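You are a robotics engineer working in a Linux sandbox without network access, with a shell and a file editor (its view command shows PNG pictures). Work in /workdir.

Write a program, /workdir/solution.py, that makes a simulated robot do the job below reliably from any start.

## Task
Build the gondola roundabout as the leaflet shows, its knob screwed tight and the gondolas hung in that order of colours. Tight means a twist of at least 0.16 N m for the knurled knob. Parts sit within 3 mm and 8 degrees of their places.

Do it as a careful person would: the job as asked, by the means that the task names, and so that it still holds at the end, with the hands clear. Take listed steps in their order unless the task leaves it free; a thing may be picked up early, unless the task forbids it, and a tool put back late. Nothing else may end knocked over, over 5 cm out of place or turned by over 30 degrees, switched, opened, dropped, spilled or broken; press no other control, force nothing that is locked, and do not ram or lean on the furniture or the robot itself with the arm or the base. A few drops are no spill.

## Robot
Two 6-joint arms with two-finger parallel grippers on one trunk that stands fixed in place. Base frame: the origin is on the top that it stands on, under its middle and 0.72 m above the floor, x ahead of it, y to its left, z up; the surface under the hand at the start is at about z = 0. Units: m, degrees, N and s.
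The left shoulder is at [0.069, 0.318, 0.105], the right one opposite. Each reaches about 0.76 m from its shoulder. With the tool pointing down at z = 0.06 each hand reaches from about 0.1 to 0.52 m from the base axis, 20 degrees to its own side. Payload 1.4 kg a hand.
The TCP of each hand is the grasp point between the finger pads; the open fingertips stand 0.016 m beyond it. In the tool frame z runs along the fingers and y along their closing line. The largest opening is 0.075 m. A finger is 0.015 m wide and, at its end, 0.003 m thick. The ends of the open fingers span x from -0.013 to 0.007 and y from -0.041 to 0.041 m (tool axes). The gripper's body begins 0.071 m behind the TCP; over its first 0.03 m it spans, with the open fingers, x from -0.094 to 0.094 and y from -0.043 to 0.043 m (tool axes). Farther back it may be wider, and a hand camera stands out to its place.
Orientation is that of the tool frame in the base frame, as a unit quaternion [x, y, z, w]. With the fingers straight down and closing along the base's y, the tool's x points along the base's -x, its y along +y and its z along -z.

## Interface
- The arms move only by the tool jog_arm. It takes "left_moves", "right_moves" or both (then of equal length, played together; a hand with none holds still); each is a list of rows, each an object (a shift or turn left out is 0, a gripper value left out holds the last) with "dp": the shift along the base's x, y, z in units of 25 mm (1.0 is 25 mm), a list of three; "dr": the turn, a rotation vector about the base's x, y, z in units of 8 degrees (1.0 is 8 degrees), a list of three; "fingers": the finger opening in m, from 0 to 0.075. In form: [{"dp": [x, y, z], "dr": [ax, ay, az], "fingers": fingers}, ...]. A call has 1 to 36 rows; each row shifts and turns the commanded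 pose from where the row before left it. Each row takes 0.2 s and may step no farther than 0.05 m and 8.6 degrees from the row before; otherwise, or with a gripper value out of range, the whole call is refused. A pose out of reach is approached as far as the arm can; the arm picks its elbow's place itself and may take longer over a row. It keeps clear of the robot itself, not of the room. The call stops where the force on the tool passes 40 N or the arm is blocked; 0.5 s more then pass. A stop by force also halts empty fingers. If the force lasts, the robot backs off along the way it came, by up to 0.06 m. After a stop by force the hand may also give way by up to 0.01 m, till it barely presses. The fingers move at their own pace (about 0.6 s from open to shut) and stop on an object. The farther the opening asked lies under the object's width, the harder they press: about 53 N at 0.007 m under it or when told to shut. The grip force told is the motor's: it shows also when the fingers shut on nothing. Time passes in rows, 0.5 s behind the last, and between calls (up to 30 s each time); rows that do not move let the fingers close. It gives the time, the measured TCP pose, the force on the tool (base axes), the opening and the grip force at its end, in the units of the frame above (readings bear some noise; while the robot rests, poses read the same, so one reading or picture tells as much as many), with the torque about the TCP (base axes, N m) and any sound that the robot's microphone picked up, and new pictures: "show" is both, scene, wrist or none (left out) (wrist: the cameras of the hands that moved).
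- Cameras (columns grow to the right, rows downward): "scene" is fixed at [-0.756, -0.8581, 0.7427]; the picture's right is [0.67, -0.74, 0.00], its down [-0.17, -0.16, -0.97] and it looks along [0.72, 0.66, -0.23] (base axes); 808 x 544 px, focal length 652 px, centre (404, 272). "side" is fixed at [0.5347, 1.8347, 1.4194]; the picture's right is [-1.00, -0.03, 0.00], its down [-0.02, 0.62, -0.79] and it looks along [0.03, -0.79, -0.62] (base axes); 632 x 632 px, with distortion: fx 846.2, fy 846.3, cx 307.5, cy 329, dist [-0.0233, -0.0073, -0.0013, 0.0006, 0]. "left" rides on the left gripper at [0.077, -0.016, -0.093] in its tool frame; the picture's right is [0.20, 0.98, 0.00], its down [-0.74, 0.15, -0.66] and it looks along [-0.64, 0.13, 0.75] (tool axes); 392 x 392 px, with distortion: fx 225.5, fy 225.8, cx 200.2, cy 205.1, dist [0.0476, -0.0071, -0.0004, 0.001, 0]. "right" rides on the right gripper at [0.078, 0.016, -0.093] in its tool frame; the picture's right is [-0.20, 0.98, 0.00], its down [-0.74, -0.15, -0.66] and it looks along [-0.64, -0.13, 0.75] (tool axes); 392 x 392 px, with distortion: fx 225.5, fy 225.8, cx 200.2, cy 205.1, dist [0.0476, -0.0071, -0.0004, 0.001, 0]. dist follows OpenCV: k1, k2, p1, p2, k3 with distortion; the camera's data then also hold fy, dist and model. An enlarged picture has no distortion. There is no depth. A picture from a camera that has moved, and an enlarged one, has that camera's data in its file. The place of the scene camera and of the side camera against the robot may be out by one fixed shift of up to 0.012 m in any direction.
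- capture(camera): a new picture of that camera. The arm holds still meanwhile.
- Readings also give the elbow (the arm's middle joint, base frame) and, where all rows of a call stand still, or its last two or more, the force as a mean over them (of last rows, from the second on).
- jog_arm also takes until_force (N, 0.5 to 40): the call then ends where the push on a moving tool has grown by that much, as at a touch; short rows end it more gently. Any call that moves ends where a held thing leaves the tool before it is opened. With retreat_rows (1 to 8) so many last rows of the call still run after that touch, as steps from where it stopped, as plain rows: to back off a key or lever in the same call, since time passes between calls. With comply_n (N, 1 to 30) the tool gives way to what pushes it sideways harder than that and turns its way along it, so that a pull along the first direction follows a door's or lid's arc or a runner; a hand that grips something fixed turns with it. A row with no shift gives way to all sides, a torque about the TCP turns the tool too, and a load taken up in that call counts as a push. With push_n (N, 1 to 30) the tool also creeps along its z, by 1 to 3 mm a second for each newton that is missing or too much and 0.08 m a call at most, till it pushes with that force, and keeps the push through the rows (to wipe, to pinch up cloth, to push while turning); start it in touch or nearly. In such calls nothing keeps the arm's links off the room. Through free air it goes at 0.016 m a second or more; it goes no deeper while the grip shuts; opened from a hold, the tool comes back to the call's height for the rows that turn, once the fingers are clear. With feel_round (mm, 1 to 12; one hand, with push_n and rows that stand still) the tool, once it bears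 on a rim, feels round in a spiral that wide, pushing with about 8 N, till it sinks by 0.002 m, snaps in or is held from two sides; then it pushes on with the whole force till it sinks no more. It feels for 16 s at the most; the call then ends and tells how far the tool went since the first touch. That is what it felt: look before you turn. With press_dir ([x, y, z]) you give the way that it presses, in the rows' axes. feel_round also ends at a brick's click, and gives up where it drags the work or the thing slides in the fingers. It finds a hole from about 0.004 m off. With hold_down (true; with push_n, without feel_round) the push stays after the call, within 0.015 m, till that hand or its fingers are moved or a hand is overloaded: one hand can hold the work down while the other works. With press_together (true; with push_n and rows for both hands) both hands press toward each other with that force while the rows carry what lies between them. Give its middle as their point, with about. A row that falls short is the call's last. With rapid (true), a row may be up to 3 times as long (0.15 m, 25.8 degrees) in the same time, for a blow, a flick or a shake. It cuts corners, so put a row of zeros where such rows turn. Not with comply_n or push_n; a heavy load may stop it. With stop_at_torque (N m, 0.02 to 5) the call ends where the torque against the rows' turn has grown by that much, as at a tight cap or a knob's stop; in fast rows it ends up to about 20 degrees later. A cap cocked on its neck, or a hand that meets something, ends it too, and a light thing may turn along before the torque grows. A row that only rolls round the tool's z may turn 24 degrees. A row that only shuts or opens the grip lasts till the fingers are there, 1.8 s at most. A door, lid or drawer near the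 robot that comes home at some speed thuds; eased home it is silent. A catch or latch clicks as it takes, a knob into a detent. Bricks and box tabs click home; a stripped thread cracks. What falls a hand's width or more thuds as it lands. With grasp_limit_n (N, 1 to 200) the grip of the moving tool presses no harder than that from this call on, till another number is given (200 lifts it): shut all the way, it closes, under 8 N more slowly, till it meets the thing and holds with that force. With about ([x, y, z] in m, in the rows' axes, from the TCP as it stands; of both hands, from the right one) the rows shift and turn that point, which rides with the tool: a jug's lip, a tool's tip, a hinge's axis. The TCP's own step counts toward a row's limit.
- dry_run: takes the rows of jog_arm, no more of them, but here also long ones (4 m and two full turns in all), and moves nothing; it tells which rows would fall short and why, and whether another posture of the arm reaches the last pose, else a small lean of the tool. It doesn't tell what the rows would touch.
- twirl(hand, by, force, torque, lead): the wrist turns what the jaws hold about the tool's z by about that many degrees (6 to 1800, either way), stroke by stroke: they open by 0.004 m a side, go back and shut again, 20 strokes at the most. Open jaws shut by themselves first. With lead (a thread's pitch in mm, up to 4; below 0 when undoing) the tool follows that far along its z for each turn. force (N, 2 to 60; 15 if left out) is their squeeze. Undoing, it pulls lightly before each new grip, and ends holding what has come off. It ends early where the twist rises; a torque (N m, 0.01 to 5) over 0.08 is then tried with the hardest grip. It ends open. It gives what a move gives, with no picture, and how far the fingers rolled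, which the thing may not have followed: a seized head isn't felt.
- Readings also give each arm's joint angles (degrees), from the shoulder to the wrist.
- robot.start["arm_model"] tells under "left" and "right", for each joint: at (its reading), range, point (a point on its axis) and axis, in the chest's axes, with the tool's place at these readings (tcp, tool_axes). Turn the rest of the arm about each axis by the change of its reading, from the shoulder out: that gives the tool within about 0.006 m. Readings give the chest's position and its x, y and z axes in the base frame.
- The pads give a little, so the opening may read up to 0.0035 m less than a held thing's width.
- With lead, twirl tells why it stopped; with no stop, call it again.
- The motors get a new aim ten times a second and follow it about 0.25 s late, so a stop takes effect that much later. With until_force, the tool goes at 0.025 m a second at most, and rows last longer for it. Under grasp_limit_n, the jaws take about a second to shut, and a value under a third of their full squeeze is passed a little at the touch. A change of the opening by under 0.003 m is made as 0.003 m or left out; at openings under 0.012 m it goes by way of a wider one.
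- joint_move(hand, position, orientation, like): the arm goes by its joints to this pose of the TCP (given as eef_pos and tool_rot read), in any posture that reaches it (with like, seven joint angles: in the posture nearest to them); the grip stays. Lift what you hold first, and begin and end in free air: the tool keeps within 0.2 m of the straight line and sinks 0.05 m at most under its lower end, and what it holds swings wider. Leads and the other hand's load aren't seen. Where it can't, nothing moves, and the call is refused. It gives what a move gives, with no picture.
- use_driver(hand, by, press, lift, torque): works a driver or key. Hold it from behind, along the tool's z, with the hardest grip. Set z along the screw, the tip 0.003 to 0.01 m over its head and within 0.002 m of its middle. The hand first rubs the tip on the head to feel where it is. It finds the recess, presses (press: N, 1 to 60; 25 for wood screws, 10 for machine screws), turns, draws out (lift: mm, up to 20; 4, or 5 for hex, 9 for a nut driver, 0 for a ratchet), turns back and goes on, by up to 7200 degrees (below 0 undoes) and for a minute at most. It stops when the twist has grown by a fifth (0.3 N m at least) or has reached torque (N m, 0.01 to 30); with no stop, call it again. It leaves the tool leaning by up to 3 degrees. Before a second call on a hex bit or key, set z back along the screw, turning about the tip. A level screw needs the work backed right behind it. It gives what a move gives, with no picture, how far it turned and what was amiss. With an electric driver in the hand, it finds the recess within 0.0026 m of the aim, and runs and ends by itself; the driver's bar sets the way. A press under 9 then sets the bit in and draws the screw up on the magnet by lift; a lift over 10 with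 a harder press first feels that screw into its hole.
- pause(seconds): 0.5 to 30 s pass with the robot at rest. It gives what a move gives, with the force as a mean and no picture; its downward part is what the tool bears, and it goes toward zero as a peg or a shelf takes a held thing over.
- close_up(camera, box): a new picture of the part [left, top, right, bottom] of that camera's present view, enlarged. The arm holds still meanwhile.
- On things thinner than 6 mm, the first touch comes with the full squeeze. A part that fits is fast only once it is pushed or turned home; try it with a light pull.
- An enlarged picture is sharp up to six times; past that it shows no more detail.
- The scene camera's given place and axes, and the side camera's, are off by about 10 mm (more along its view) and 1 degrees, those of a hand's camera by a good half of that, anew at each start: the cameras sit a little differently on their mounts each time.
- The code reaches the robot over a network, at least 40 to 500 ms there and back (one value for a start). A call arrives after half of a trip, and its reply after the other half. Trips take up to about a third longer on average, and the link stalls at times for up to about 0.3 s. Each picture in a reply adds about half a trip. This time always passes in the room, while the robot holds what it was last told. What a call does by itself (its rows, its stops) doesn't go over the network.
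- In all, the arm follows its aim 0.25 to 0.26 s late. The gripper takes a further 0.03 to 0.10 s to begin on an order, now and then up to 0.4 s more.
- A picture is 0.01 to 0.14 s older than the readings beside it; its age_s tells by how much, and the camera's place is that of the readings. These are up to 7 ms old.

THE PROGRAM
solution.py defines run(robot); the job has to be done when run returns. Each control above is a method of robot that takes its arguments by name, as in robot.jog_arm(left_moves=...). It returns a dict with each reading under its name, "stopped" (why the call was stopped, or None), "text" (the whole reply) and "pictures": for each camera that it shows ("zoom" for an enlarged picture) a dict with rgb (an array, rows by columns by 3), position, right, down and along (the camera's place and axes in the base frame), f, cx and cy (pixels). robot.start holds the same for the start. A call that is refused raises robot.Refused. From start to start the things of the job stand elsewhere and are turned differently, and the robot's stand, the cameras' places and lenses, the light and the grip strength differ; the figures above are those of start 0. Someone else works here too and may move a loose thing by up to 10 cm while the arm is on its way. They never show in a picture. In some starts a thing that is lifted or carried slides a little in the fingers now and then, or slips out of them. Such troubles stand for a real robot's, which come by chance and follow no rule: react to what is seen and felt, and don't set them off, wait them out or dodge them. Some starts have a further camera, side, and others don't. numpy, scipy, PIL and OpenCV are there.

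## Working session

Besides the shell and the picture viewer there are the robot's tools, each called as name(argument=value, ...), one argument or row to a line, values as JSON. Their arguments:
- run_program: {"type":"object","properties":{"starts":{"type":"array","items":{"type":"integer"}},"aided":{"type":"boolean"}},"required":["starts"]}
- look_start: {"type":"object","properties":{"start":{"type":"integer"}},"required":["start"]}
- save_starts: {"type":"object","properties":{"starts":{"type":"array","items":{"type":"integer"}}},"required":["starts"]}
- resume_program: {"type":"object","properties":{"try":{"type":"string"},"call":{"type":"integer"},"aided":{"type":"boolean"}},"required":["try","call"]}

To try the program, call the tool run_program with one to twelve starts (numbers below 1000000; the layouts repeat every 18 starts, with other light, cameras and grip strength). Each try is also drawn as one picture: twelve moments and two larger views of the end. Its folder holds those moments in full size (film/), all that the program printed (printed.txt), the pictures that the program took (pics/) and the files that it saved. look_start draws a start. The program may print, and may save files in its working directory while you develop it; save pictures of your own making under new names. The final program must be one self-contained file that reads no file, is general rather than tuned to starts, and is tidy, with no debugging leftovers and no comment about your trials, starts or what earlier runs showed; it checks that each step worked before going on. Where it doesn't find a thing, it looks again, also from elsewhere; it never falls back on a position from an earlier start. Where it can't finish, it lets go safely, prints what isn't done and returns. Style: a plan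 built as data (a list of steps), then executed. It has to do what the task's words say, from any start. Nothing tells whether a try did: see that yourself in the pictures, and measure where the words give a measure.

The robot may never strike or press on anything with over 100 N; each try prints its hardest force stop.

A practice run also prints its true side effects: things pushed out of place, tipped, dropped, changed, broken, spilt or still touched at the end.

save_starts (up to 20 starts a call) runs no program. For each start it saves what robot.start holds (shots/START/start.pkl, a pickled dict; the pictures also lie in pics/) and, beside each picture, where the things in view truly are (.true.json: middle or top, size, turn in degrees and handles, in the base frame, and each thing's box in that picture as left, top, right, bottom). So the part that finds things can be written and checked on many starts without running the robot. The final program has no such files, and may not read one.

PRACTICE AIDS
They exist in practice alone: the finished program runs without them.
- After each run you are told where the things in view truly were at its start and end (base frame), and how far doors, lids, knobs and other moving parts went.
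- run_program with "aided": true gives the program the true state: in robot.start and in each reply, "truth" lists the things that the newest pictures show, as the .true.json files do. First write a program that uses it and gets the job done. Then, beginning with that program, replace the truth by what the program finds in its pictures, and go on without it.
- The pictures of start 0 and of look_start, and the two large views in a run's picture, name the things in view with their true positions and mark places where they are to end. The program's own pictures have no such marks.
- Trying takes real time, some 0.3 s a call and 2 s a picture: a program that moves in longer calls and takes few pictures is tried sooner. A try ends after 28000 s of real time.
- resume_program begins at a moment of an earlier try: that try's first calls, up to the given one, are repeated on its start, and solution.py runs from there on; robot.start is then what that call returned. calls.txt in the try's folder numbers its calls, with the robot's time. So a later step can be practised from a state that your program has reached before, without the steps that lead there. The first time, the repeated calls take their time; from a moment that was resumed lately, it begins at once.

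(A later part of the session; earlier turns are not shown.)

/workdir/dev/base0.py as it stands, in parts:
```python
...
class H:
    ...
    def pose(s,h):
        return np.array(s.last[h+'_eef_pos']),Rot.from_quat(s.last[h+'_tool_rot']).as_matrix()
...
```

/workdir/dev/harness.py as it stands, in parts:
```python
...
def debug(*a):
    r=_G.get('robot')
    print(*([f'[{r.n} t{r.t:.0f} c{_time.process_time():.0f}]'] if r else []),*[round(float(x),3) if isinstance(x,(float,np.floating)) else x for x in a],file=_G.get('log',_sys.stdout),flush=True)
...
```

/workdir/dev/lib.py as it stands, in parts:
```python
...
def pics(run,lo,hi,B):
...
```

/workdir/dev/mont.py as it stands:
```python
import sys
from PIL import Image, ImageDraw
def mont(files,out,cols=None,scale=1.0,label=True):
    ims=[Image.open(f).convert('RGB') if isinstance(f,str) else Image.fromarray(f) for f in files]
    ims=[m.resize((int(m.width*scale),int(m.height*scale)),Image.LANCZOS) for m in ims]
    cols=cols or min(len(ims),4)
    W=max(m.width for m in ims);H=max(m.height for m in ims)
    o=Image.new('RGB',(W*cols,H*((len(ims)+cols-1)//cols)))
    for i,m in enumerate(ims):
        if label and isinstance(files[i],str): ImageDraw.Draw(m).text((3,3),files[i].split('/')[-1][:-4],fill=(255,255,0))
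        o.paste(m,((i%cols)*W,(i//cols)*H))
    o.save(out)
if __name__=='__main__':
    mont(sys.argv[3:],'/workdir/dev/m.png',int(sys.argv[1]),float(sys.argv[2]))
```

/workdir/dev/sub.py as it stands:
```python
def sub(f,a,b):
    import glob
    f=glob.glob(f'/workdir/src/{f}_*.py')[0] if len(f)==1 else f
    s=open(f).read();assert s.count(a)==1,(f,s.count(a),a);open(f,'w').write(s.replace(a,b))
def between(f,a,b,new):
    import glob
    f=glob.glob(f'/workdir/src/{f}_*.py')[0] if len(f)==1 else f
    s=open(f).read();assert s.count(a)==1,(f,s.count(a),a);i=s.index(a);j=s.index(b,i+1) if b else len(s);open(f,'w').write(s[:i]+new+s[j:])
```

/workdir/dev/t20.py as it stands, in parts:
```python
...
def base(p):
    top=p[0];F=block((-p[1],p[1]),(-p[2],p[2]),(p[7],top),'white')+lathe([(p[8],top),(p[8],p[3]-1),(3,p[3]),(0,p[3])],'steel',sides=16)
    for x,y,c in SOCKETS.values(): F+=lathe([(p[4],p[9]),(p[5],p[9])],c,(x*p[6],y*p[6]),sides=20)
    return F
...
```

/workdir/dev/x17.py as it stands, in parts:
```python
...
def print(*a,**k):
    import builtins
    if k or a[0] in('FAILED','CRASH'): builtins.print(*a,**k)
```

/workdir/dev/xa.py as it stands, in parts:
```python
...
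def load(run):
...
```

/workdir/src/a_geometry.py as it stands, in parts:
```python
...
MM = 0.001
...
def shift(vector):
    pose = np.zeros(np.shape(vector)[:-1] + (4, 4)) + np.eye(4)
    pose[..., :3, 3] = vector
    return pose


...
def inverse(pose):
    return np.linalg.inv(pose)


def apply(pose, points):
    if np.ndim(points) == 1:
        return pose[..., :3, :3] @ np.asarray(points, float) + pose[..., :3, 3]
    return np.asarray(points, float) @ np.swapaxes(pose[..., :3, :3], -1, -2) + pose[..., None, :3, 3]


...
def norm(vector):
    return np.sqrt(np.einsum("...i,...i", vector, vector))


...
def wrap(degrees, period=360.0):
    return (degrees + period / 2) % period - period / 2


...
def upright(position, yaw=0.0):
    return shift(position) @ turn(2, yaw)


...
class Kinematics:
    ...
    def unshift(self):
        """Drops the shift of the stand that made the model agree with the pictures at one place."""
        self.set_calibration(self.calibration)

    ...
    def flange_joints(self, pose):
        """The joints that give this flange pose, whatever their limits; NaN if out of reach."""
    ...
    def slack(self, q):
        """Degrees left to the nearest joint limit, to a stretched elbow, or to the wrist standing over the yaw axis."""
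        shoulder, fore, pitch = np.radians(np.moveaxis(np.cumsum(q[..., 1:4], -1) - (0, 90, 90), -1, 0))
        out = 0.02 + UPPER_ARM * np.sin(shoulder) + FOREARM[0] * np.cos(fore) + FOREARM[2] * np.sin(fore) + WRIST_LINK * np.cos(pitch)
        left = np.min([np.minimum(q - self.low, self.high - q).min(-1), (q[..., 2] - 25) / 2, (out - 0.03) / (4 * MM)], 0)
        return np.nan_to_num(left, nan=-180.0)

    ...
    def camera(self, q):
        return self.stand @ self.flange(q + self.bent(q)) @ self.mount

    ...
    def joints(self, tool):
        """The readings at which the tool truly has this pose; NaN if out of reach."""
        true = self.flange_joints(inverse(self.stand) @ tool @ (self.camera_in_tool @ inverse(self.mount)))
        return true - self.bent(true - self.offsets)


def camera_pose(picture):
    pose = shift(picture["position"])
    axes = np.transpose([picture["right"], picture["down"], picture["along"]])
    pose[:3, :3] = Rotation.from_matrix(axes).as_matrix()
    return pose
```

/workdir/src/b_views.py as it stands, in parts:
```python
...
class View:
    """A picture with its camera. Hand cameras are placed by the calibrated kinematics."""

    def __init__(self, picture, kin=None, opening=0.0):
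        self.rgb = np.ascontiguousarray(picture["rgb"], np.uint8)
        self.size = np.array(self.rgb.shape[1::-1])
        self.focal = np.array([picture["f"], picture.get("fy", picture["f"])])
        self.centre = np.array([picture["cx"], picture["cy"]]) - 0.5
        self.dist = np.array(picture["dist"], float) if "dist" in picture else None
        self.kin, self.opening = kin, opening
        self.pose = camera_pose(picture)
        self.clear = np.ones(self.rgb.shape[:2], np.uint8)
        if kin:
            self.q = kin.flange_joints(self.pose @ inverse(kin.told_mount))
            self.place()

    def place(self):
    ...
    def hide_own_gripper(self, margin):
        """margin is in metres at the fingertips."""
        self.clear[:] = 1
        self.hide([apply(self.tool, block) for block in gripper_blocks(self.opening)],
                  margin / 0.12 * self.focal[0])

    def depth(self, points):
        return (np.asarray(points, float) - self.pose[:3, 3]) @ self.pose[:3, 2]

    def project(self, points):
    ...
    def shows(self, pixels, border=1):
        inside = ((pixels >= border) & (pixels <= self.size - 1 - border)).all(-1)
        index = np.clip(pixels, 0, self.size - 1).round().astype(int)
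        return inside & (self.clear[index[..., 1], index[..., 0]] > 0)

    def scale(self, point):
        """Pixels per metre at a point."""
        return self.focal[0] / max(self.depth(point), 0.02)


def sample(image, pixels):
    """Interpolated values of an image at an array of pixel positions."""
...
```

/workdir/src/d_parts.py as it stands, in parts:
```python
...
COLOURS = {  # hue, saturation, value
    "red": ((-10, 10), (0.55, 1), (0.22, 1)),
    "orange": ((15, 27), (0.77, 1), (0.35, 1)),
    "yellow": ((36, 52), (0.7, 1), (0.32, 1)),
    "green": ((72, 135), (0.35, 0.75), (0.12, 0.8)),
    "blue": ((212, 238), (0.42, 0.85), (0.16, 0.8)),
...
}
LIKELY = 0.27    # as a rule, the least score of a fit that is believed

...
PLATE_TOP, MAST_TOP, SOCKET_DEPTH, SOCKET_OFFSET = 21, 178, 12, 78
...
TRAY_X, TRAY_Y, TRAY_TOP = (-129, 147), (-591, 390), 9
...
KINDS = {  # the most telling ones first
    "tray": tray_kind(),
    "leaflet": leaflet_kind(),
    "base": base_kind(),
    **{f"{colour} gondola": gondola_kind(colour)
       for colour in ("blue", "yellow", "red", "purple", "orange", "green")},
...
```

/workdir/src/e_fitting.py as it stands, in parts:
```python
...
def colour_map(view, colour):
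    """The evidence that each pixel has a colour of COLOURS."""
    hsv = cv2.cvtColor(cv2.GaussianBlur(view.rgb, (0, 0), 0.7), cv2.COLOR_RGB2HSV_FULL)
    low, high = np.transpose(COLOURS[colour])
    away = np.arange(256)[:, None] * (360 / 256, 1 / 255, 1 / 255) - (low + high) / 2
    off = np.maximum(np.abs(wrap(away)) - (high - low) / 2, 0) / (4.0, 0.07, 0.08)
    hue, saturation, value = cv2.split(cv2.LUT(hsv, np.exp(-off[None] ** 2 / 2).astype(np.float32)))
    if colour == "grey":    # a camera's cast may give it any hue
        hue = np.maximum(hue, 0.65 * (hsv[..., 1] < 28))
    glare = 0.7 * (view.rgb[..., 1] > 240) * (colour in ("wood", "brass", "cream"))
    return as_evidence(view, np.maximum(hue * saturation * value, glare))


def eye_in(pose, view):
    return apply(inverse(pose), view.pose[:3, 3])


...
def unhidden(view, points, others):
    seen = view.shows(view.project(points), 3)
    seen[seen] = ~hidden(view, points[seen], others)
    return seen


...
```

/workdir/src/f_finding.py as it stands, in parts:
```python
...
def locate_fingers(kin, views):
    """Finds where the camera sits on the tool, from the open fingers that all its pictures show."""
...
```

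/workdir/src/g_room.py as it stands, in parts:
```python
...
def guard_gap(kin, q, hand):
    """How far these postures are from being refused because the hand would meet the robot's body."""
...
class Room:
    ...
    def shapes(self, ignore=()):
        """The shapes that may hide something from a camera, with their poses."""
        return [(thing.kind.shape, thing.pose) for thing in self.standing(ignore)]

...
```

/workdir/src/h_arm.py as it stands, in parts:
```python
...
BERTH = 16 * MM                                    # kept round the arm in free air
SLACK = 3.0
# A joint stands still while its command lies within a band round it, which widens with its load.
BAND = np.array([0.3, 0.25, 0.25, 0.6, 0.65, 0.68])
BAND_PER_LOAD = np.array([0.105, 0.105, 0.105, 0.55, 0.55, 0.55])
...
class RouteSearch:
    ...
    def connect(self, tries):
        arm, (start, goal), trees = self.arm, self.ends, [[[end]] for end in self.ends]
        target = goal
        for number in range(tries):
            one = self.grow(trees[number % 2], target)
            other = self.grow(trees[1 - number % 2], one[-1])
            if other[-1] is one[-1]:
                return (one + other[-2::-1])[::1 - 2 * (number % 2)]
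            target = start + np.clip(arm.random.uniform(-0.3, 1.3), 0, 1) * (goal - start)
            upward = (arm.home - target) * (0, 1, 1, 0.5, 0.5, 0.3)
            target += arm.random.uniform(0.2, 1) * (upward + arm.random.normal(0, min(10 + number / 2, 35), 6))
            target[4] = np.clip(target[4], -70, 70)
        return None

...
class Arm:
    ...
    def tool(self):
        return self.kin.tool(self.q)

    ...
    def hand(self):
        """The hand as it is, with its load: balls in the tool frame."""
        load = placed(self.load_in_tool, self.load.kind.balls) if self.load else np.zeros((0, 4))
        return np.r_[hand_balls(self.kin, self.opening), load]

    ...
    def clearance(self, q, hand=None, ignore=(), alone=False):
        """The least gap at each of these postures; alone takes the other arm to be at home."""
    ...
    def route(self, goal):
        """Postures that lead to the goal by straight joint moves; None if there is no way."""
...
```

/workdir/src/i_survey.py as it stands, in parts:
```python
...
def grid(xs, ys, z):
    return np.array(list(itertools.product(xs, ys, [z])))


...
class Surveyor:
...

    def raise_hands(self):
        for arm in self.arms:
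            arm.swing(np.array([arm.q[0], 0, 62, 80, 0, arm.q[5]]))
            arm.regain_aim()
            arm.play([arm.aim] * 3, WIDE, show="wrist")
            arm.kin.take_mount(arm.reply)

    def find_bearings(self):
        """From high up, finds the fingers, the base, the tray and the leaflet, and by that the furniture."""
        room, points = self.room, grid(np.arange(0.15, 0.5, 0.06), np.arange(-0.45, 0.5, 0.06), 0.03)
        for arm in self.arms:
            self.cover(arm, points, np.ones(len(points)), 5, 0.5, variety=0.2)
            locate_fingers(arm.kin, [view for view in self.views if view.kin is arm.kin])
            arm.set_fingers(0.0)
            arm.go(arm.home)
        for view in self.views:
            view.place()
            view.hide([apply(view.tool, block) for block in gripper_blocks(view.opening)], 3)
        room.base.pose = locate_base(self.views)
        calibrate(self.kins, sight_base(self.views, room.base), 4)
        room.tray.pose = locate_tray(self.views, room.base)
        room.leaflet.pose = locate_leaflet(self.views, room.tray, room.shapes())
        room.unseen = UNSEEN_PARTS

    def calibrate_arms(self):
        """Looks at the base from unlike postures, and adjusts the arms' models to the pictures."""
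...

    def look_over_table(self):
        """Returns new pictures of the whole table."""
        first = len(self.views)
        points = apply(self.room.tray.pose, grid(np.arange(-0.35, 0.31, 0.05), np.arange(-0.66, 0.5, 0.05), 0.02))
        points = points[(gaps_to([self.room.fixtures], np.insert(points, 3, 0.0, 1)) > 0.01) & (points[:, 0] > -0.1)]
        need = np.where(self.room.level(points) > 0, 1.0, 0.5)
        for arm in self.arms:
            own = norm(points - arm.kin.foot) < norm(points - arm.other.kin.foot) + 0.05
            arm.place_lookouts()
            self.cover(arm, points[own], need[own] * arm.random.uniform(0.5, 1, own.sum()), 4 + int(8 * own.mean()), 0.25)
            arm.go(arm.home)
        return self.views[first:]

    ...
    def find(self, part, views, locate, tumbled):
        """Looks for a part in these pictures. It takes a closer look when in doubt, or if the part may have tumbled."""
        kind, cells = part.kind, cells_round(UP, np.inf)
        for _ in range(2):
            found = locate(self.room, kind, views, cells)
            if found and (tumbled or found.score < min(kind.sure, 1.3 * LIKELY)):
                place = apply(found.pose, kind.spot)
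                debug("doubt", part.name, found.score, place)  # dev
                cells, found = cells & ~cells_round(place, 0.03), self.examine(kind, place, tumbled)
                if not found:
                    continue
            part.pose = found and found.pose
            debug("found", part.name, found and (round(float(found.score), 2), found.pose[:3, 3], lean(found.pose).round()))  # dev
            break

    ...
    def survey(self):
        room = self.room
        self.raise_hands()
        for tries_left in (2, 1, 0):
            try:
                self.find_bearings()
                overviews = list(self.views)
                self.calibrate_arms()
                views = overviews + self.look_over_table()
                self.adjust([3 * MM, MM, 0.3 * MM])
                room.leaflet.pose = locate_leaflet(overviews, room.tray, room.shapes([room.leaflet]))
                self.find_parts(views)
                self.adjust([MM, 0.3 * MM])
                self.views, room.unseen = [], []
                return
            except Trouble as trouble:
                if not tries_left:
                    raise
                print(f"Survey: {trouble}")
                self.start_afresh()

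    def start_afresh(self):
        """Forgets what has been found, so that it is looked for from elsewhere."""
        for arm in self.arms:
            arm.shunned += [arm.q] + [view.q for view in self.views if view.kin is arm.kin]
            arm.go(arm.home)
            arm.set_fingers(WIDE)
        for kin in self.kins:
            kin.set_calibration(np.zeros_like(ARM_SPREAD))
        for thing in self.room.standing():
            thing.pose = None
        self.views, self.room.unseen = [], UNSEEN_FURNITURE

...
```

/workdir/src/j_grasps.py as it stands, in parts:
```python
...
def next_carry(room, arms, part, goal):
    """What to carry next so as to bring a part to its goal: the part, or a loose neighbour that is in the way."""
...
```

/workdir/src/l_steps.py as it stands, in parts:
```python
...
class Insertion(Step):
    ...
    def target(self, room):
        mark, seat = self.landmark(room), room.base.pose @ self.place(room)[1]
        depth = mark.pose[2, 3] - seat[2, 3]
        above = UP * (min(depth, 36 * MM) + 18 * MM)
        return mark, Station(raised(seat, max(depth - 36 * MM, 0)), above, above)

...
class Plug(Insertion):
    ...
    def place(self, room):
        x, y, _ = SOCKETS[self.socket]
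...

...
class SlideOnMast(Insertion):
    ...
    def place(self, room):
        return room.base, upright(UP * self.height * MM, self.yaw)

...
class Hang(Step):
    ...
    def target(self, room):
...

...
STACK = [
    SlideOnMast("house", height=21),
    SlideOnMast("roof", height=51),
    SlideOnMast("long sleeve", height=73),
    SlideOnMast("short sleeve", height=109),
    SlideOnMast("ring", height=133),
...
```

View /workdir/dev/m.png

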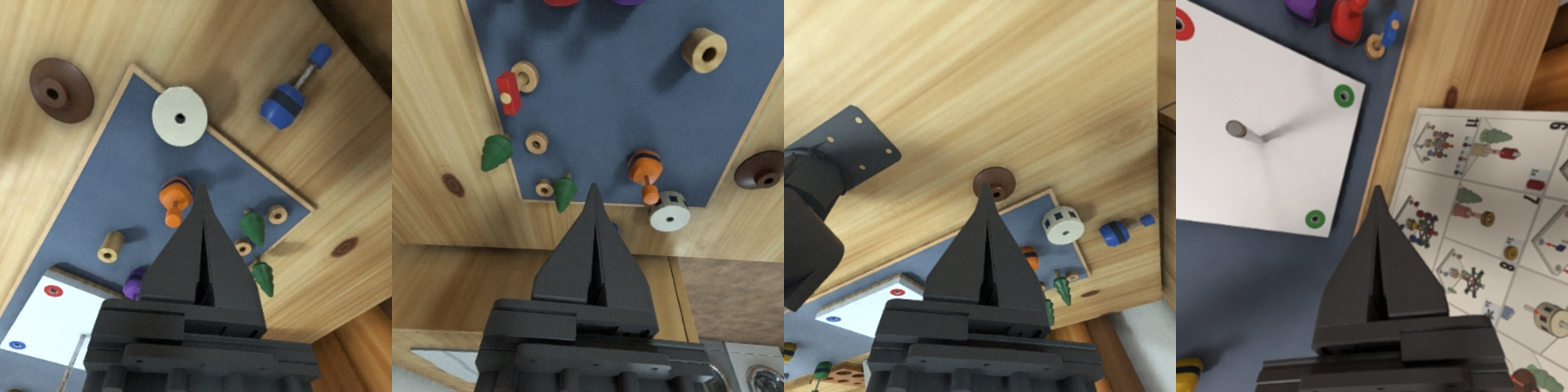

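```bash
cd /workdir/dev; cat > t61.py <<'EOF'
# gathers rgb samples of every colour per run & camera from survey pictures
from lib import *
out={}
for d in sorted(glob.glob('/workdir/runs/039_start*')+glob.glob('/workdir/runs/04[01]_start*'))[int(sys.argv[1])::2]:
    run=d.split('/')[-1]
    f=sorted(glob.glob(d+'/k*_step.pkl'))[0];B=load(f);n=int(f.split('/')[-1][1:5]);room=B.room
    V=pics(run,0,min(n,150),B)
    if '115' in run:
        for nm,p in(('house',(.283,.529,.01)),('long sleeve',(.302,.341,.009)),('purple gondola',(.365,.297,.009))): room.things[nm].pose=upright(p)
    for i,v in enumerate(V):
        rgb=cv2.GaussianBlur(v.rgb,(0,0),.7)
        def add(c,P,others):
            ok=unhidden(v,P,others)&(norm(P-v.pose[:3,3])<.5);u=v.project(P[ok]).round().astype(int)
            if len(u): out.setdefault((run,v.kin.side,c),[]).append((i,rgb[u[:,1],u[:,0]]))
        add('plate',apply(room.base.pose,grid(np.arange(-60,61,8),np.arange(-60,61,8),PLATE_TOP+1)*MM),room.shapes())
        add('felt',apply(room.tray.pose,grid(np.arange(TRAY_X[0]+20,TRAY_X[1]-20,15),np.arange(TRAY_Y[0]+20,TRAY_Y[1]-20,15),1)*MM),room.shapes([room.tray]))
        for t in room.parts:
            if t.pose is None or v.depth(t.middle)<.05 or v.scale(t.middle)<700 or not v.shows(v.project(t.middle)): continue
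            skin,cols=t.kind.shape.skin(eye_in(t.pose,v),40);add(t.name,apply(t.pose,skin[cols==t.kind.colour]),room.shapes([t]))
pickle.dump(out,open(f'col{sys.argv[1]}.pkl','wb'))
EOF
(python t61.py 0 & python t61.py 1; wait); cat > t62.py <<'EOF'
from lib import *
D={**pickle.load(open('col0.pkl','rb')),**pickle.load(open('col1.pkl','rb'))}
def chroma(x): x=np.log(np.maximum(x,1.));return np.c_[x[:,0]-x[:,1],x[:,2]-x[:,1]]
if __name__=='__main__':
  R=[]
  for run,side in sorted({k[:2] for k in D}):
    o=[];r=[]
    for c in('plate','felt'):
        per=[x[x.max(1)<250] for i,x in D[run,side,c]];al=np.concatenate([x for i,x in D[run,side,c]]);m=np.array([np.median(chroma(x),0) for x in per if len(x)>20])
        r+=list(np.median(chroma(np.concatenate(per)),0))
        o+=[np.median(chroma(np.concatenate(per)),0).round(2),m.std(0).round(2),'v%d'%np.median(al[:,1]),'clip %.1f'%(al.max(1)>=250).mean()]
    print(run[9:],side[0],*o[:-1]);R.append(r)
  R=np.array(R);print(R.mean(0),R.std(0),(R[:,:2]-R[:,2:]).std(0))
EOF
python t62.py
```

```text
36 l [ 0.1  -0.11] [0.01 0.  ] v210 clip 0.1 [0.   0.03] [0.02 0.02] v91
36 r [ 0.09 -0.11] [0.01 0.01] v197 clip 0.0 [-0.01  0.05] [0.03 0.02] v95
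37 l [ 0.03 -0.05] [0.03 0.01] v251 clip 0.6 [-0.04  0.08] [0.02 0.02] v103
37 r [ 0.05 -0.07] [0.02 0.01] v234 clip 0.4 [-0.02  0.06] [0.02 0.01] v89
38 l [ 0.07 -0.1 ] [0.01 0.  ] v200 clip 0.0 [-0.03  0.04] [0.01 0.01] v78
38 r [ 0.15 -0.15] [0.01 0.01] v178 clip 0.1 [ 0.04 -0.01] [0.02 0.02] v76
41 l [ 0.07 -0.07] [0.03 0.01] v223 clip 0.2 [0.01 0.05] [0.02 0.02] v82
41 r [ 0.03 -0.04] [0.01 0.01] v225 clip 0.0 [-0.04  0.09] [0.02 0.02] v90
42 l [ 0.1  -0.08] [0.01 0.  ] v207 clip 0.1 [-0.01  0.06] [0.02 0.01] v86
42 r [ 0.09 -0.09] [0.01 0.01] v167 clip 0.0 [-0.02  0.05] [0.02 0.02] v74
43 l [ 0.05 -0.03] [0.01 0.01] v226 clip 0.2 [-0.05  0.12] [0.01 0.01] v90
43 r [ 0.06 -0.05] [0.01 0.  ] v215 clip 0.2 [-0.04  0.1 ] [0.02 0.01] v82
44 l [ 0.11 -0.1 ] [0.02 0.01] v255 clip 0.9 [-0.01  0.05] [0.01 0.01] v116
44 r [ 0.06 -0.08] [0.01 0.01] v207 clip 0.0 [-0.04  0.06] [0.02 0.02] v87
45 l [ 0.05 -0.05] [0.01 0.  ] v223 clip 0.1 [-0.05  0.1 ] [0.01 0.01] v86
45 r [ 0.1  -0.07] [0.01 0.  ] v209 clip 0.1 [0.   0.08] [0.02 0.02] v79
50 l [ 0.05 -0.06] [0. 0.] v206 clip 0.1 [-0.05  0.08] [0.01 0.01] v85
50 r [ 0.06 -0.06] [0.01 0.01] v198 clip 0.0 [-0.05  0.09] [0.02 0.02] v82
53 l [ 0.1 -0.1] [0. 0.] v203 clip 0.1 [-0.01  0.04] [0.02 0.01] v96
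53 r [ 0.09 -0.07] [0. 0.] v187 clip 0.0 [-0.02  0.07] [0.03 0.02] v89
57 l [ 0.05 -0.02] [0.01 0.  ] v247 clip 0.7 [-0.05  0.12] [0.02 0.02] v95
57 r [ 0.09 -0.04] [0. 0.] v201 clip 0.0 [-0.01  0.11] [0.02 0.01] v79
58 l [ 0.08 -0.07] [0. 0.] v214 clip 0.0 [-0.01  0.06] [0.01 0.01] v82
58 r [ 0.08 -0.07] [0.01 0.  ] v226 clip 0.3 [-0.03  0.08] [0.02 0.01] v87
59 l [ 0.06 -0.09] [0. 0.] v230 clip 0.4 [-0.03  0.04] [0.02 0.01] v85
59 r [ 0.07 -0.12] [0.01 0.  ] v233 clip 0.5 [-0.03  0.02] [0.02 0.02] v91
60 l [ 0.19 -0.09] [0.01 0.  ] v197 clip 0.3 [0.1  0.06] [0.02 0.01] v83
60 r [ 0.11 -0.07] [0. 0.] v194 clip 0.0 [0.01 0.07] [0.02 0.02] v84
64 l [ 0.05 -0.02] [0.01 0.01] v191 clip 0.0 [-0.06  0.13] [0.01 0.01] v75
64 r [ 0.08 -0.06] [0.01 0.01] v189 clip 0.0 [-0.03  0.08] [0.02 0.02] v77
66 l [ 0.07 -0.07] [0.02 0.01] v217 clip 0.2 [0.02 0.05] [0.02 0.02] v83
66 r [ 0.11 -0.1 ] [0.01 0.  ] v219 clip 0.5 [0.   0.05] [0.02 0.02] v100
67 l [ 0.13 -0.09] [0.01 0.  ] v252 clip 0.9 [0.02 0.06] [0.01 0.01] v103
67 r [ 0.08 -0.1 ] [0.02 0.01] v239 clip 0.6 [0.   0.04] [0.02 0.01] v99
69 l [ 0.14 -0.11] [0. 0.] v176 clip 0.0 [0.06 0.02] [0.02 0.02] v65
69 r [ 0.13 -0.11] [0.01 0.  ] v198 clip 0.0 [0.05 0.04] [0.01 0.01] v72
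70 l [ 0.09 -0.06] [0.01 0.  ] v206 clip 0.0 [-0.02  0.09] [0.02 0.01] v91
70 r [ 0.11 -0.08] [0. 0.] v174 clip 0.0 [0.   0.07] [0.02 0.02] v84
71 l [ 0.26 -0.2 ] [0.01 0.01] v213 clip 0.8 [ 0.16 -0.06] [0.03 0.02] v88
71 r [ 0.08 -0.11] [0.01 0.01] v223 clip 0.3 [-0.03  0.04] [0.02 0.02] v108
100 l [ 0.06 -0.06] [0.01 0.  ] v209 clip 0.0 [-0.03  0.08] [0.01 0.01] v82
100 r [ 0.05 -0.05] [0.01 0.  ] v190 clip 0.0 [-0.05  0.09] [0.02 0.02] v76
101 l [ 0.05 -0.03] [0.01 0.01] v230 clip 0.4 [-0.04  0.11] [0.01 0.01] v94
101 r [ 0.08 -0.05] [0.02 0.01] v235 clip 0.6 [-0.01  0.1 ] [0.02 0.01] v96
103 l [ 0.09 -0.09] [0.01 0.  ] v185 clip 0.0 [-0.01  0.05] [0.01 0.02] v69
103 r [ 0.07 -0.06] [0. 0.] v196 clip 0.0 [-0.04  0.09] [0.02 0.02] v77
104 l [ 0.04 -0.07] [0.02 0.01] v227 clip 0.3 [0.   0.05] [0.02 0.01] v92
104 r [ 0.1  -0.11] [0.02 0.01] v210 clip 0.1 [0.02 0.02] [0.02 0.02] v85
105 l [ 0.07 -0.04] [0.01 0.  ] v212 clip 0.1 [-0.02  0.1 ] [0.01 0.01] v79
105 r [ 0.11 -0.07] [0.01 0.01] v224 clip 0.4 [0.   0.07] [0.02 0.02] v85
107 l [ 0.07 -0.03] [0.01 0.  ] v202 clip 0.0 [-0.04  0.11] [0.02 0.02] v90
107 r [ 0.08 -0.05] [0.01 0.01] v185 clip 0.0 [-0.04  0.1 ] [0.03 0.03] v84
108 l [ 0.09 -0.08] [0.01 0.  ] v195 clip 0.0 [-0.01  0.06] [0.02 0.01] v89
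108 r [ 0.05 -0.05] [0.01 0.  ] v184 clip 0.0 [-0.06  0.1 ] [0.03 0.02] v85
110 l [ 0.07 -0.05] [0.01 0.01] v254 clip 0.8 [-0.04  0.1 ] [0.01 0.01] v107
110 r [ 0.02 -0.02] [0.01 0.01] v228 clip 0.1 [-0.09  0.12] [0.02 0.02] v93
112 l [ 0.06 -0.05] [0. 0.] v216 clip 0.0 [-0.02  0.08] [0.02 0.01] v86
112 r [ 0.04 -0.03] [0.01 0.01] v203 clip 0.0 [-0.06  0.11] [0.02 0.01] v81
115 l [-0.09  0.04] [0.01 0.  ] v252 clip 0.8 [-0.22  0.2 ] [0.02 0.02] v100
115 r [ 0.03 -0.02] [0.01 0.  ] v204 clip 0.0 [-0.08  0.13] [0.01 0.01] v78
[ 0.079 -0.07  -0.019  0.072] [0.045 0.036 0.047 0.039] [0.017 0.009]
```

```bash
cd /workdir/dev; cat > t63.py <<'EOF'
from lib import *
from t62 import D,chroma
R=[]
for d in sorted(glob.glob('/workdir/runs/039_start*')+glob.glob('/workdir/runs/04[01]_start*')):
    run=d.split('/')[-1]
    f=sorted(glob.glob(d+'/k*_step.pkl'))[0];B=load(f);V=pics(run,0,50,B)
    for side in('left','right'):
        W=[v for v in V if v.kin.side==side][:5];v=copy.copy(W[0]);v.clear=np.ones_like(v.clear);v.hide_own_gripper(0)
        m=cv2.erode(1-v.clear,np.ones((9,9)))>0;mean=np.mean([w.rgb for w in W],0);g=np.median(chroma(mean[m]),0)
        fe=np.median(chroma(np.concatenate([x for i,x in D[run,side,'felt']])),0);R.append(np.r_[g,fe,np.median(mean[m][:,1]),chroma(mean[~m].mean(0)[None])[0]])
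R=np.array(R);print(R.mean(0),R.std(0));E=R[:,:2]-R[:,2:4];print(E.mean(0),E.std(0),E.min(0),E.max(0));print(R[np.argsort(-np.abs(R[:,2]+.02))[:5]]);print((R[:,5:]-R[:,2:4]).std(0))
EOF
python t63.py
```

```text
[ 0.178 -0.152 -0.019  0.072 54.583  0.202 -0.233] [ 0.058  0.058  0.047  0.039 10.122  0.044  0.042]
[ 0.197 -0.224] [0.031 0.037] [ 0.152 -0.36 ] [ 0.302 -0.18 ]
[[-0.067  0.015 -0.219  0.196 67.8    0.021 -0.123]
 [ 0.33  -0.264  0.158 -0.056 57.4    0.318 -0.35 ]
 [ 0.298 -0.173  0.098  0.056 50.4    0.312 -0.261]
 [ 0.251 -0.205  0.065  0.017 45.     0.271 -0.276]
 [ 0.107 -0.091 -0.094  0.123 52.4    0.145 -0.194]]
[0.025 0.021]
```

```bash
cd /workdir/dev; grep -n "View(" ../src/*.py | cut -c1-140; grep -n "class Kinematics" -A32 ../src/a_geometry.py; cat > t64.py <<'EOF'
from lib import *
from t62 import D,chroma
def like(rgb,colour):
    hsv=cv2.cvtColor(rgb[None],cv2.COLOR_RGB2HSV_FULL)[0]*np.array([360/256,1/255,1/255]);low,high=np.transpose(COLOURS[colour])
    off=np.maximum(np.abs(wrap(hsv-(low+high)/2))-(high-low)/2,0)/(4,.07,.08)
    return np.maximum(np.exp(-(off**2).sum(1)/2),.7*(rgb[:,1]>240)*(colour in('wood','brass','cream'))),hsv
for name in sorted({k[2] for k in D}):
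    colour={'plate':'white','felt':'felt'}.get(name) or KINDS[name.rstrip(' 12')].colour;A=[];Bb=[];H=[]
    for k in D:
        if k[2]!=name: continue
        x=np.concatenate([x for i,x in D[k]])
        if len(x)<60: continue
        fe=np.median(chroma(np.concatenate([x for i,x in D[k[0],k[1],'felt']])),0);g=np.exp([-.019-fe[0],0,.072-fe[1]]);g/=g.mean()
        y=np.where(x>250,x,np.clip(x*g,0,255)).astype(np.uint8);A.append(like(x,colour)[0].mean());l,h=like(y,colour);Bb.append(l.mean())
        c=np.mean(COLOURS[colour][0]);h[:,0]=wrap(h[:,0]-c)+c;H.append(h)
    H=np.concatenate(H)
    print('%-15s'%name,len(A),'raw',np.percentile(A,[0,10,50]).round(2),'bal',np.percentile(Bb,[0,10,50]).round(2),np.percentile(H[:,0],[10,50,90]).round(),np.percentile(H[:,1],[10,50,90]).round(2),np.percentile(H[:,2],[10,50,90]).round(2))
EOF
python t64.py
```

```text
../src/h_arm.py:80:        self.lens = View(robot.start["pictures"][side], self.kin)
../src/h_arm.py:314:        view = View(picture, self.kin, self.opening)
129:class Kinematics:
130-    """One arm. Joints: yaw, shoulder, elbow, wrist pitch, wrist swing, roll.
131-
132-    flange() is the pose that the robot reads; camera() and tool() add what calibration found.
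133-    """
134-
135-    def __init__(self, side, start):
136-        self.side, self.sign = side, 1 if side == "left" else -1
137-        model = start["arm_model"][side]
138-        self.foot = np.array([*model["point"][0][:2], 0.0]) + start["chest position"]
139-        ends = [self.joints_of(angles) for angles in np.transpose(model["range"])]
140-        self.low, self.high = np.min(ends, 0), np.max(ends, 0)
141-        self.take_mount(start)
142-
143-    def take_mount(self, reply):
144-        """Takes the hand camera's place on the tool from a reply that holds its picture."""
145-        self.told_mount = inverse(self.flange_read(reply)) @ camera_pose(reply["pictures"][self.side])
146-        self.camera_in_tool = self.told_mount
147-        self.set_calibration(np.zeros_like(ARM_SPREAD))
148-
149-    def set_calibration(self, values):
150-        """The values are those that ARM_SPREAD lists."""
151-        self.calibration = values
152-        stand, self.offsets, mount, sag = np.split(values, (6, 12, 18))
153-        self.stand = pose_of(self.foot + stand[:3], stand[3:]) @ shift(-self.foot)
154-        self.mount = moved(self.camera_in_tool, mount[:3], mount[3:])
155-        self.sag = SAG * (1 + np.repeat(sag, 3))
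156-
157-    def unshift(self):
158-        """Drops the shift of the stand that made the model agree with the pictures at one place."""
159-        self.set_calibration(self.calibration)
160-
161-    def flange_read(self, reply):
blue flag       26 raw [0.51 0.77 0.85] bal [0.74 0.79 0.85] [219. 222. 242.] [0.28 0.56 0.66] [0.33 0.45 0.56]
blue gondola    20 raw [0.37 0.82 0.88] bal [0.6  0.84 0.91] [221. 222. 231.] [0.34 0.55 0.6 ] [0.22 0.37 0.49]
felt            60 raw [0.47 0.95 0.97] bal [0.9  0.95 0.97] [217. 226. 264.] [0.04 0.09 0.13] [0.24 0.36 0.47]
fir 1           31 raw [0.68 0.81 0.87] bal [0.81 0.83 0.89] [ 73. 101. 111.] [0.35 0.44 0.5 ] [0.17 0.27 0.35]
fir 2           24 raw [0.41 0.53 0.87] bal [0.38 0.7  0.88] [ 60.  98. 111.] [0.35 0.44 0.57] [0.15 0.26 0.34]
green gondola   31 raw [0.83 0.89 0.95] bal [0.86 0.89 0.95] [ 97. 110. 117.] [0.36 0.53 0.58] [0.2  0.35 0.5 ]
house           24 raw [0.01 0.79 0.92] bal [0.73 0.82 0.93] [30. 32. 35.] [0.23 0.29 0.34] [0.36 0.74 0.98]
knob            26 raw [0.7  0.84 0.91] bal [0.71 0.84 0.92] [ 3.  4. 10.] [0.53 0.76 0.83] [0.33 0.63 0.9 ]
long sleeve     39 raw [0.19 0.91 0.97] bal [0.92 0.93 0.97] [28. 31. 32.] [0.44 0.53 0.59] [0.35 0.63 0.85]
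orange gondola  21 raw [0.72 0.85 0.91] bal [0.83 0.84 0.91] [18. 22. 24.] [0.71 0.85 0.89] [0.41 0.65 0.85]
plate           60 raw [0.38 0.95 1.  ] bal [0.93 0.98 1.  ] [24. 27. 42.] [0.05 0.14 0.17] [0.72 0.89 1.  ]
purple gondola  26 raw [0.04 0.89 0.94] bal [0.88 0.91 0.95] [284. 288. 298.] [0.38 0.49 0.53] [0.23 0.37 0.5 ]
red flag        15 raw [0.89 0.92 0.94] bal [0.91 0.92 0.94] [ 3.  4. 11.] [0.71 0.82 0.86] [0.4  0.58 0.72]
red gondola     30 raw [0.91 0.93 0.96] bal [0.91 0.93 0.96] [1. 4. 6.] [0.64 0.8  0.84] [0.34 0.57 0.77]
ring            27 raw [0.54 0.63 0.82] bal [0.54 0.64 0.82] [30. 35. 39.] [0.53 0.78 0.9 ] [0.27 0.47 0.84]
roof            28 raw [0.65 0.86 0.94] bal [0.79 0.9  0.94] [18. 21. 22.] [0.42 0.6  0.69] [0.26 0.36 0.52]
short sleeve    28 raw [0.69 0.8  0.91] bal [0.68 0.77 0.93] [ 1.  4. 11.] [0.53 0.73 0.85] [0.28 0.55 0.79]
wheel           22 raw [0.31 0.56 0.9 ] bal [0.6  0.8  0.93] [ 8. 22. 30.] [0.06 0.11 0.19] [0.22 0.39 0.56]
yellow gondola  35 raw [0.5  0.84 0.92] bal [0.67 0.85 0.93] [37. 39. 42.] [0.66 0.85 0.91] [0.44 0.67 0.91]
```

```bash
cd /workdir/dev && python - <<'EOF'
from sub import *
sub('a','''    """

    def __init__(self, side, start):
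        self.side, self.sign''','''    """
    gains = np.ones(3)    # of red, green and blue: they take out the cast of the hand's camera

    def __init__(self, side, start):
        self.side, self.sign''')
sub('e','''    if colour == "grey":    # a camera's cast may give it any hue
        hue = np.maximum(hue, 0.65 * (hsv[..., 1] < 28))
''','')
sub('e','''    hsv = cv2.cvtColor(cv2.GaussianBlur(view.rgb, (0, 0), 0.7), cv2.COLOR_RGB2HSV_FULL)
    low, high = np.transpose(COLOURS[colour])
    away = np.arange(256)[:, None] * (360''','''    levels, (low, high) = np.arange(256)[:, None], np.transpose(COLOURS[colour])
    balanced = np.where(levels > 250, levels, levels * view.kin.gains).clip(0, 255).round().astype(np.uint8)
    hsv = cv2.cvtColor(cv2.LUT(cv2.GaussianBlur(view.rgb, (0, 0), 0.7), balanced[None]), cv2.COLOR_RGB2HSV_FULL)
    away = levels * (360''')
sub('e','''def eye_in(pose, view):''','''def take_out_cast(kin, samples, tint):
    """Sets the gains of a hand's camera so that these arrays of pixel values get the tint that they are known to have."""
    values = np.concatenate(samples) + 1.0
    if len(values) > 50:
        gains = tint / np.median(values / values[:, 1:2], 0)
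        kin.gains = gains / gains.mean()
        colour_map.cache_clear()
    debug("gains", kin.side, len(values), kin.gains)  # dev


def eye_in(pose, view):''')
sub('d','''LIKELY = 0.27 ''','''GRIPPER_TINT, FELT_TINT = (1.19, 1, 0.86), (0.98, 1, 1.075)    # red, green and blue over green
LIKELY = 0.27 ''')
sub('i','''    def raise_hands(self):''','''    def views_of(self, arm):
        return [view for view in self.views if view.kin is arm.kin]

    def raise_hands(self):''')
sub('i','''            locate_fingers(arm.kin, [view for view in self.views if view.kin is arm.kin])
''','''            take_out_cast(arm.kin, [view.rgb[view.clear == 0] for view in self.views_of(arm)], GRIPPER_TINT)
            locate_fingers(arm.kin, self.views_of(arm))
''')
sub('i','[view.q for view in self.views if view.kin is arm.kin]','[view.q for view in self.views_of(arm)]')
sub('i','''    def look_over_table(self):''','''    def balance_colours(self):
        """Takes out each camera's cast by how it shows the tray's felt."""
        tray = self.room.tray
        felt, others = apply(tray.pose, grid(np.arange(*TRAY_X, 15), np.arange(*TRAY_Y, 15), 0) * MM), self.room.shapes([tray])
        for arm in self.arms:
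            samples = [sample(view.rgb, view.project(felt))[unhidden(view, felt, others)] for view in self.views_of(arm)]
            take_out_cast(arm.kin, samples, FELT_TINT)

    def look_over_table(self):''')
sub('i','''                self.calibrate_arms()
''','''                self.calibrate_arms()
                self.balance_colours()
''')
sub('b','''    """A picture with its camera. Hand cameras are placed by the calibrated kinematics."""

    def __init__(self, picture, kin=None, opening=0.0):''','''    """A picture from a hand's camera, which is placed by the calibrated kinematics."""

    def __init__(self, picture, kin, opening=0.0):''')
sub('b','''        self.pose = camera_pose(picture)
        self.clear = np.ones(self.rgb.shape[:2], np.uint8)
        if kin:
            self.q = kin.flange_joints(self.pose @ inverse(kin.told_mount))
            self.place()
''','''        self.clear = np.ones(self.rgb.shape[:2], np.uint8)
        self.q = kin.flange_joints(camera_pose(picture) @ inverse(kin.told_mount))
        self.place()
''')
EOF
cd /workdir; python - <<'EOF'
import glob,re,collections,numpy as np
F=collections.defaultdict(list);S=collections.defaultdict(list);K=collections.defaultdict(list)
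for f in glob.glob('runs/039*/log.txt')+glob.glob('runs/04[01]*/log.txt'):
    if '115' in f: continue
    for l in open(f,errors='ignore'):
        m=re.search(r'found ([a-z ]+?)( \d)? \(([\d.]+),',l)
        if m:F[m[1].split()[-1] if 'sleeve' not in m[1] else m[1]].append(float(m[3]))
        m=re.search(r'sight ([a-z ]+?)( [12])? (0[\d.]+) ',l)
        if m:S[m[1].split()[-1] if 'sleeve' not in m[1] else m[1]].append(round(float(m[3]),2))
for k in F: print(k,len(F[k]),sorted(F[k])[:5],np.median(F[k]),'| sight',sorted(S[k])[:7],np.median(S[k]))
EOF
```

```text
gondola 74 [0.45, 0.46, 0.5, 0.51, 0.52] 0.63 | sight [0.07, 0.39, 0.45, 0.55, 0.55, 0.6, 0.61] 0.78
wheel 15 [0.35, 0.4, 0.44, 0.44, 0.45] 0.48 | sight [0.04, 0.21, 0.27, 0.34, 0.38, 0.39, 0.39] 0.55
fir 42 [0.3, 0.31, 0.31, 0.34, 0.34] 0.47 | sight [0.0, 0.24, 0.26, 0.33, 0.35, 0.39, 0.51] 0.68
knob 13 [0.53, 0.56, 0.57, 0.57, 0.59] 0.61 | sight [0.38, 0.41, 0.53, 0.54, 0.55, 0.55, 0.57] 0.65
short sleeve 11 [0.58, 0.61, 0.65, 0.7, 0.73] 0.74 | sight [0.01, 0.79, 0.83, 0.84, 0.85, 0.85, 0.86] 0.9
flag 30 [0.32, 0.33, 0.33, 0.37, 0.37] 0.48 | sight [0.0, 0.34, 0.49, 0.64, 0.64, 0.68, 0.68] 0.8
roof 16 [0.56, 0.56, 0.57, 0.58, 0.63] 0.73 | sight [0.01, 0.73, 0.73, 0.77, 0.79, 0.79, 0.8] 0.84
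house 15 [0.42, 0.61, 0.71, 0.73, 0.74] 0.75 | sight [0.36, 0.51, 0.66, 0.66, 0.69, 0.69, 0.71] 0.795
long sleeve 10 [0.66, 0.67, 0.7, 0.73, 0.8] 0.825 | sight [0.65, 0.7, 0.71, 0.72, 0.72, 0.74, 0.86] 0.93
ring 14 [0.28, 0.39, 0.49, 0.51, 0.52] 0.545 | sight [0.0, 0.01, 0.54, 0.61, 0.66, 0.68, 0.7] 0.82
```

```bash
cd /workdir/dev && python - <<'EOF'
from sub import *
sub('i','min(kind.sure, 1.3 * LIKELY)','min(kind.sure, 1.3 * kind.likely)')
EOF
grep -n "def tube_kind" -A5 ../src/d_parts.py; cat > t65.py <<'EOF'
from lib import *
B=load(sorted(glob.glob('/workdir/runs/041_start107/k*_step.pkl'))[-1]);room=B.room;part=room.things['ring'];print(part.pose[:3,3])
for a in B.arms: a.q=a.home;a.kin.unshift()
step=STACK[4];mark,goal=step.target(room);arm=B.arms[1];arm.shunned=[];B.arms[0].shunned=[]
c=next_carry(room,B.arms,part,goal);arm=c.arm;arm.opening=.036
q=arm.kin.joints(shift(c.start.empty)@part.pose@c.tool_in_part);print(q,arm.kin.low,arm.kin.high,arm.clearance(q),arm.kin.slack(q))
Q=np.linspace(arm.q,q,21)
print(arm.clearance(Q)/MM);print(guard_gap(arm.kin,Q,arm.hand())/MM);print(arm.kin.slack(Q))
t0=time.time();print(arm.route(q),time.time()-t0)
EOF
python t65.py; grep -n "def slack" -A16 ../src/a_geometry.py; grep -n "def flange_joints" -A28 ../src/a_geometry.py
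```

```text
147:def tube_kind(radius, height, colour, grip):
148-    return Kind(Shape(tube(radius, height, colour)), colour, [drum(radius, 0, height)], radius, height,
149-                lying=(90, radius), grips=((grip, 2 * radius),), sure=0.6 if radius > 20 else 0.47, reversible=True)
150-
151-
152-def roof_kind():
[-0.085 -0.112 -0.001]
carry ring right grip 0 tilt 0 cost 10.715 1.916 (array([ 0.29 , -0.05 ,  0.009]), array([0., 0., 1.]))
[138.705  -2.505 120.332  58.437   0.044 -74.745] [-148.  -88.    2.  -88.  -88. -118.] [173. 118. 175.  88.  88. 118.] 0.019098347094976383 29.56254802523911
[ 39.135  33.748  28.857  24.59   21.039  18.266  16.293  15.114  14.695  14.981  15.9    17.362  19.264  21.491  -8.079 -29.159 -69.866 -63.308 -41.701 -13.952  19.098]
[ 40.     40.     40.     40.     40.     40.     40.     40.     40.     40.     40.     40.     40.     40.      6.108 -20.585 -34.17  -50.998  -2.417  30.954  26.556]
[10.    10.978 11.956 12.934 13.913 14.891 15.869 16.847 17.825 18.803 19.781 20.759 21.738 22.716 23.694 24.672 25.65  26.628 27.606 28.584 29.563]
None 5.39269757270813
202:    def slack(self, q):
203-        """Degrees left to the nearest joint limit, to a stretched elbow, or to the wrist standing over the yaw axis."""
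204-        shoulder, fore, pitch = np.radians(np.moveaxis(np.cumsum(q[..., 1:4], -1) - (0, 90, 90), -1, 0))
205-        out = 0.02 + UPPER_ARM * np.sin(shoulder) + FOREARM[0] * np.cos(fore) + FOREARM[2] * np.sin(fore) + WRIST_LINK * np.cos(pitch)
206-        left = np.min([np.minimum(q - self.low, self.high - q).min(-1), (q[..., 2] - 25) / 2, (out - 0.03) / (4 * MM)], 0)
207-        return np.nan_to_num(left, nan=-180.0)
208-
209-    def axes(self, q):
210-        """A point on each joint's axis, the axes, and the flange."""
211-        frames = self.frames(q)
212-        return (np.stack([f[..., :3, 3] for f in frames[:6]], -2),
213-                np.stack([f[..., :3, k] for f, k in zip(frames, (2, 1, 1, 1, 2, 0))], -2), frames[6])
214-
215-    def slopes(self, q, point):
216-        """How a point carried by the tool shifts (m) and turns, per degree of each joint."""
217-        at, axes, _ = self.axes(q)
218-        return np.c_[np.radians(np.cross(axes, point - at)), axes].T
184:    def flange_joints(self, pose):
185-        """The joints that give this flange pose, whatever their limits; NaN if out of reach."""
186-        wrist = apply(pose, -TCP_FROM_WRIST) - self.foot
187-        yaw = bearing(wrist)
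188-        m = turn(2, -yaw) @ pose
189-        swing = np.arcsin(np.clip(m[..., 1, 2], -1, 1))
190-        pitch = np.arctan2(-m[..., 2, 2], m[..., 0, 2])
191-        roll = np.arctan2(m[..., 1, 0], m[..., 1, 1])
192-        out = norm(wrist[..., :2]) - 0.02 - WRIST_LINK * np.cos(pitch)
193-        high = wrist[..., 2] + WRIST_LINK * np.sin(pitch)
194-        fore = math.hypot(*FOREARM)
195-        cosine = (out * out + high * high - UPPER_ARM ** 2 - fore ** 2) / (2 * UPPER_ARM * fore)
196-        bend = np.arccos(np.where(np.abs(cosine) < 1, cosine, np.nan))
197-        shoulder = np.arctan2(out, high) - np.arctan2(fore * np.sin(bend), UPPER_ARM + fore * cosine)
198-        elbow = bend + math.atan2(FOREARM[2], FOREARM[0])
199-        return np.degrees(np.stack([np.radians(yaw), shoulder, elbow, pitch - shoulder - elbow + math.pi / 2,
200-                                    swing, roll], -1))
201-
202-    def slack(self, q):
203-        """Degrees left to the nearest joint limit, to a stretched elbow, or to the wrist standing over the yaw axis."""
204-        shoulder, fore, pitch = np.radians(np.moveaxis(np.cumsum(q[..., 1:4], -1) - (0, 90, 90), -1, 0))
205-        out = 0.02 + UPPER_ARM * np.sin(shoulder) + FOREARM[0] * np.cos(fore) + FOREARM[2] * np.sin(fore) + WRIST_LINK * np.cos(pitch)
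206-        left = np.min([np.minimum(q - self.low, self.high - q).min(-1), (q[..., 2] - 25) / 2, (out - 0.03) / (4 * MM)], 0)
207-        return np.nan_to_num(left, nan=-180.0)
208-
209-    def axes(self, q):
210-        """A point on each joint's axis, the axes, and the flange."""
211-        frames = self.frames(q)
212-        return (np.stack([f[..., :3, 3] for f in frames[:6]], -2),
```

```bash
cd /workdir/dev && python - <<'EOF'
from sub import *
sub('d','''sure=0.6 if radius > 20 else 0.47, reversible=True)''','''reversible=True,
                likely=0.34 if height > 25 else LIKELY, sure=0.6 if radius > 20 else 0.47)''')
sub('h','''SLACK = 3.0
''','''SLACK = 3.0
TUCKED = np.array([0, -40, 98, 82, 0, 0])          # a posture in which the hand can swing past the trunk
''')
sub('h','upward = (arm.home - target)','upward = ((TUCKED if number > 30 and number % 4 < 2 else arm.home) - target)')
EOF
cat >> t65.py <<'EOF'
for s in range(6):
    t0=time.time();r=arm.route(q);print(r and len(r),round(time.time()-t0,1))
T=TUCKED+np.outer(np.arange(40,140,10),[1,0,0,0,0,0]);print(arm.clearance(T)/MM,arm.kin.slack(T))
EOF
python t65.py | tail -8
```

```text
None 5.2905497550964355
None 5.4
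None 5.1
None 5.2
None 5.3
None 5.2
None 5.5
[-36.206 -48.97  -56.646 -56.479 -56.32  -56.175 -56.048 -55.942 -55.862 -48.967] [6. 6. 6. 6. 6. 6. 6. 6. 6. 6.]
```

```bash
cd /workdir/dev && head -7 t65.py > t66.py && cat >> t66.py <<'EOF'
rng=np.random.default_rng(0);P=rng.uniform((0,-85,30,-20,-75,-100),(0,40,172,85,75,100),(3000,6));P=P[arm.kin.slack(P)>3]
c=np.array([arm.clearance(p+np.outer(np.arange(40,140,15),[1,0,0,0,0,0])).min() for p in P]);o=np.argsort(-c)[:12]
for k in o: print(P[k].round(),(c[k]/MM).round(),arm.kin.tool(P[k])[:3,3]-arm.kin.foot)
print((c>.016).mean(),arm.kin.foot)
EOF
python t66.py | tail -13
```

```text
[  0.  -6.  34. -12.  23.  48.] 28.0 [0.151 0.1   0.697]
[  0.   0.  34. -17. -68.  64.] 26.0 [ 0.188 -0.136  0.656]
[  0.  -7.  37. -17.   1. -50.] 25.0 [ 0.149 -0.024  0.727]
[  0.  -3.  32. -14. -72.  15.] 20.0 [ 0.153 -0.15   0.628]
[  0.  -8. 148.  62.  61.  76.] 17.0 [0.139 0.165 0.007]
[  0.  -3. 141.  81.  44.  75.] 17.0 [ 0.105  0.145 -0.   ]
[  0.  -4.  38.  85. -75.  44.] 16.0 [ 0.202 -0.151  0.395]
[  0. -12.  45.  85.  23.  -8.] 12.0 [0.225 0.063 0.341]
[  0. -13.  52. -10.  -9. -46.] 9.0 [ 0.217 -0.053  0.666]
[  0.  -5. 156.  45.  68.  28.] 9.0 [ 0.1    0.161 -0.023]
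[  0.  -9.  35.  32. -25. -31.] 7.0 [ 0.238 -0.087  0.577]
[  0. -14.  44.  73. -68. -67.] 7.0 [ 0.121 -0.167  0.45 ]
0.0032817627754336614 [ 0.06  -0.3    0.105]
```

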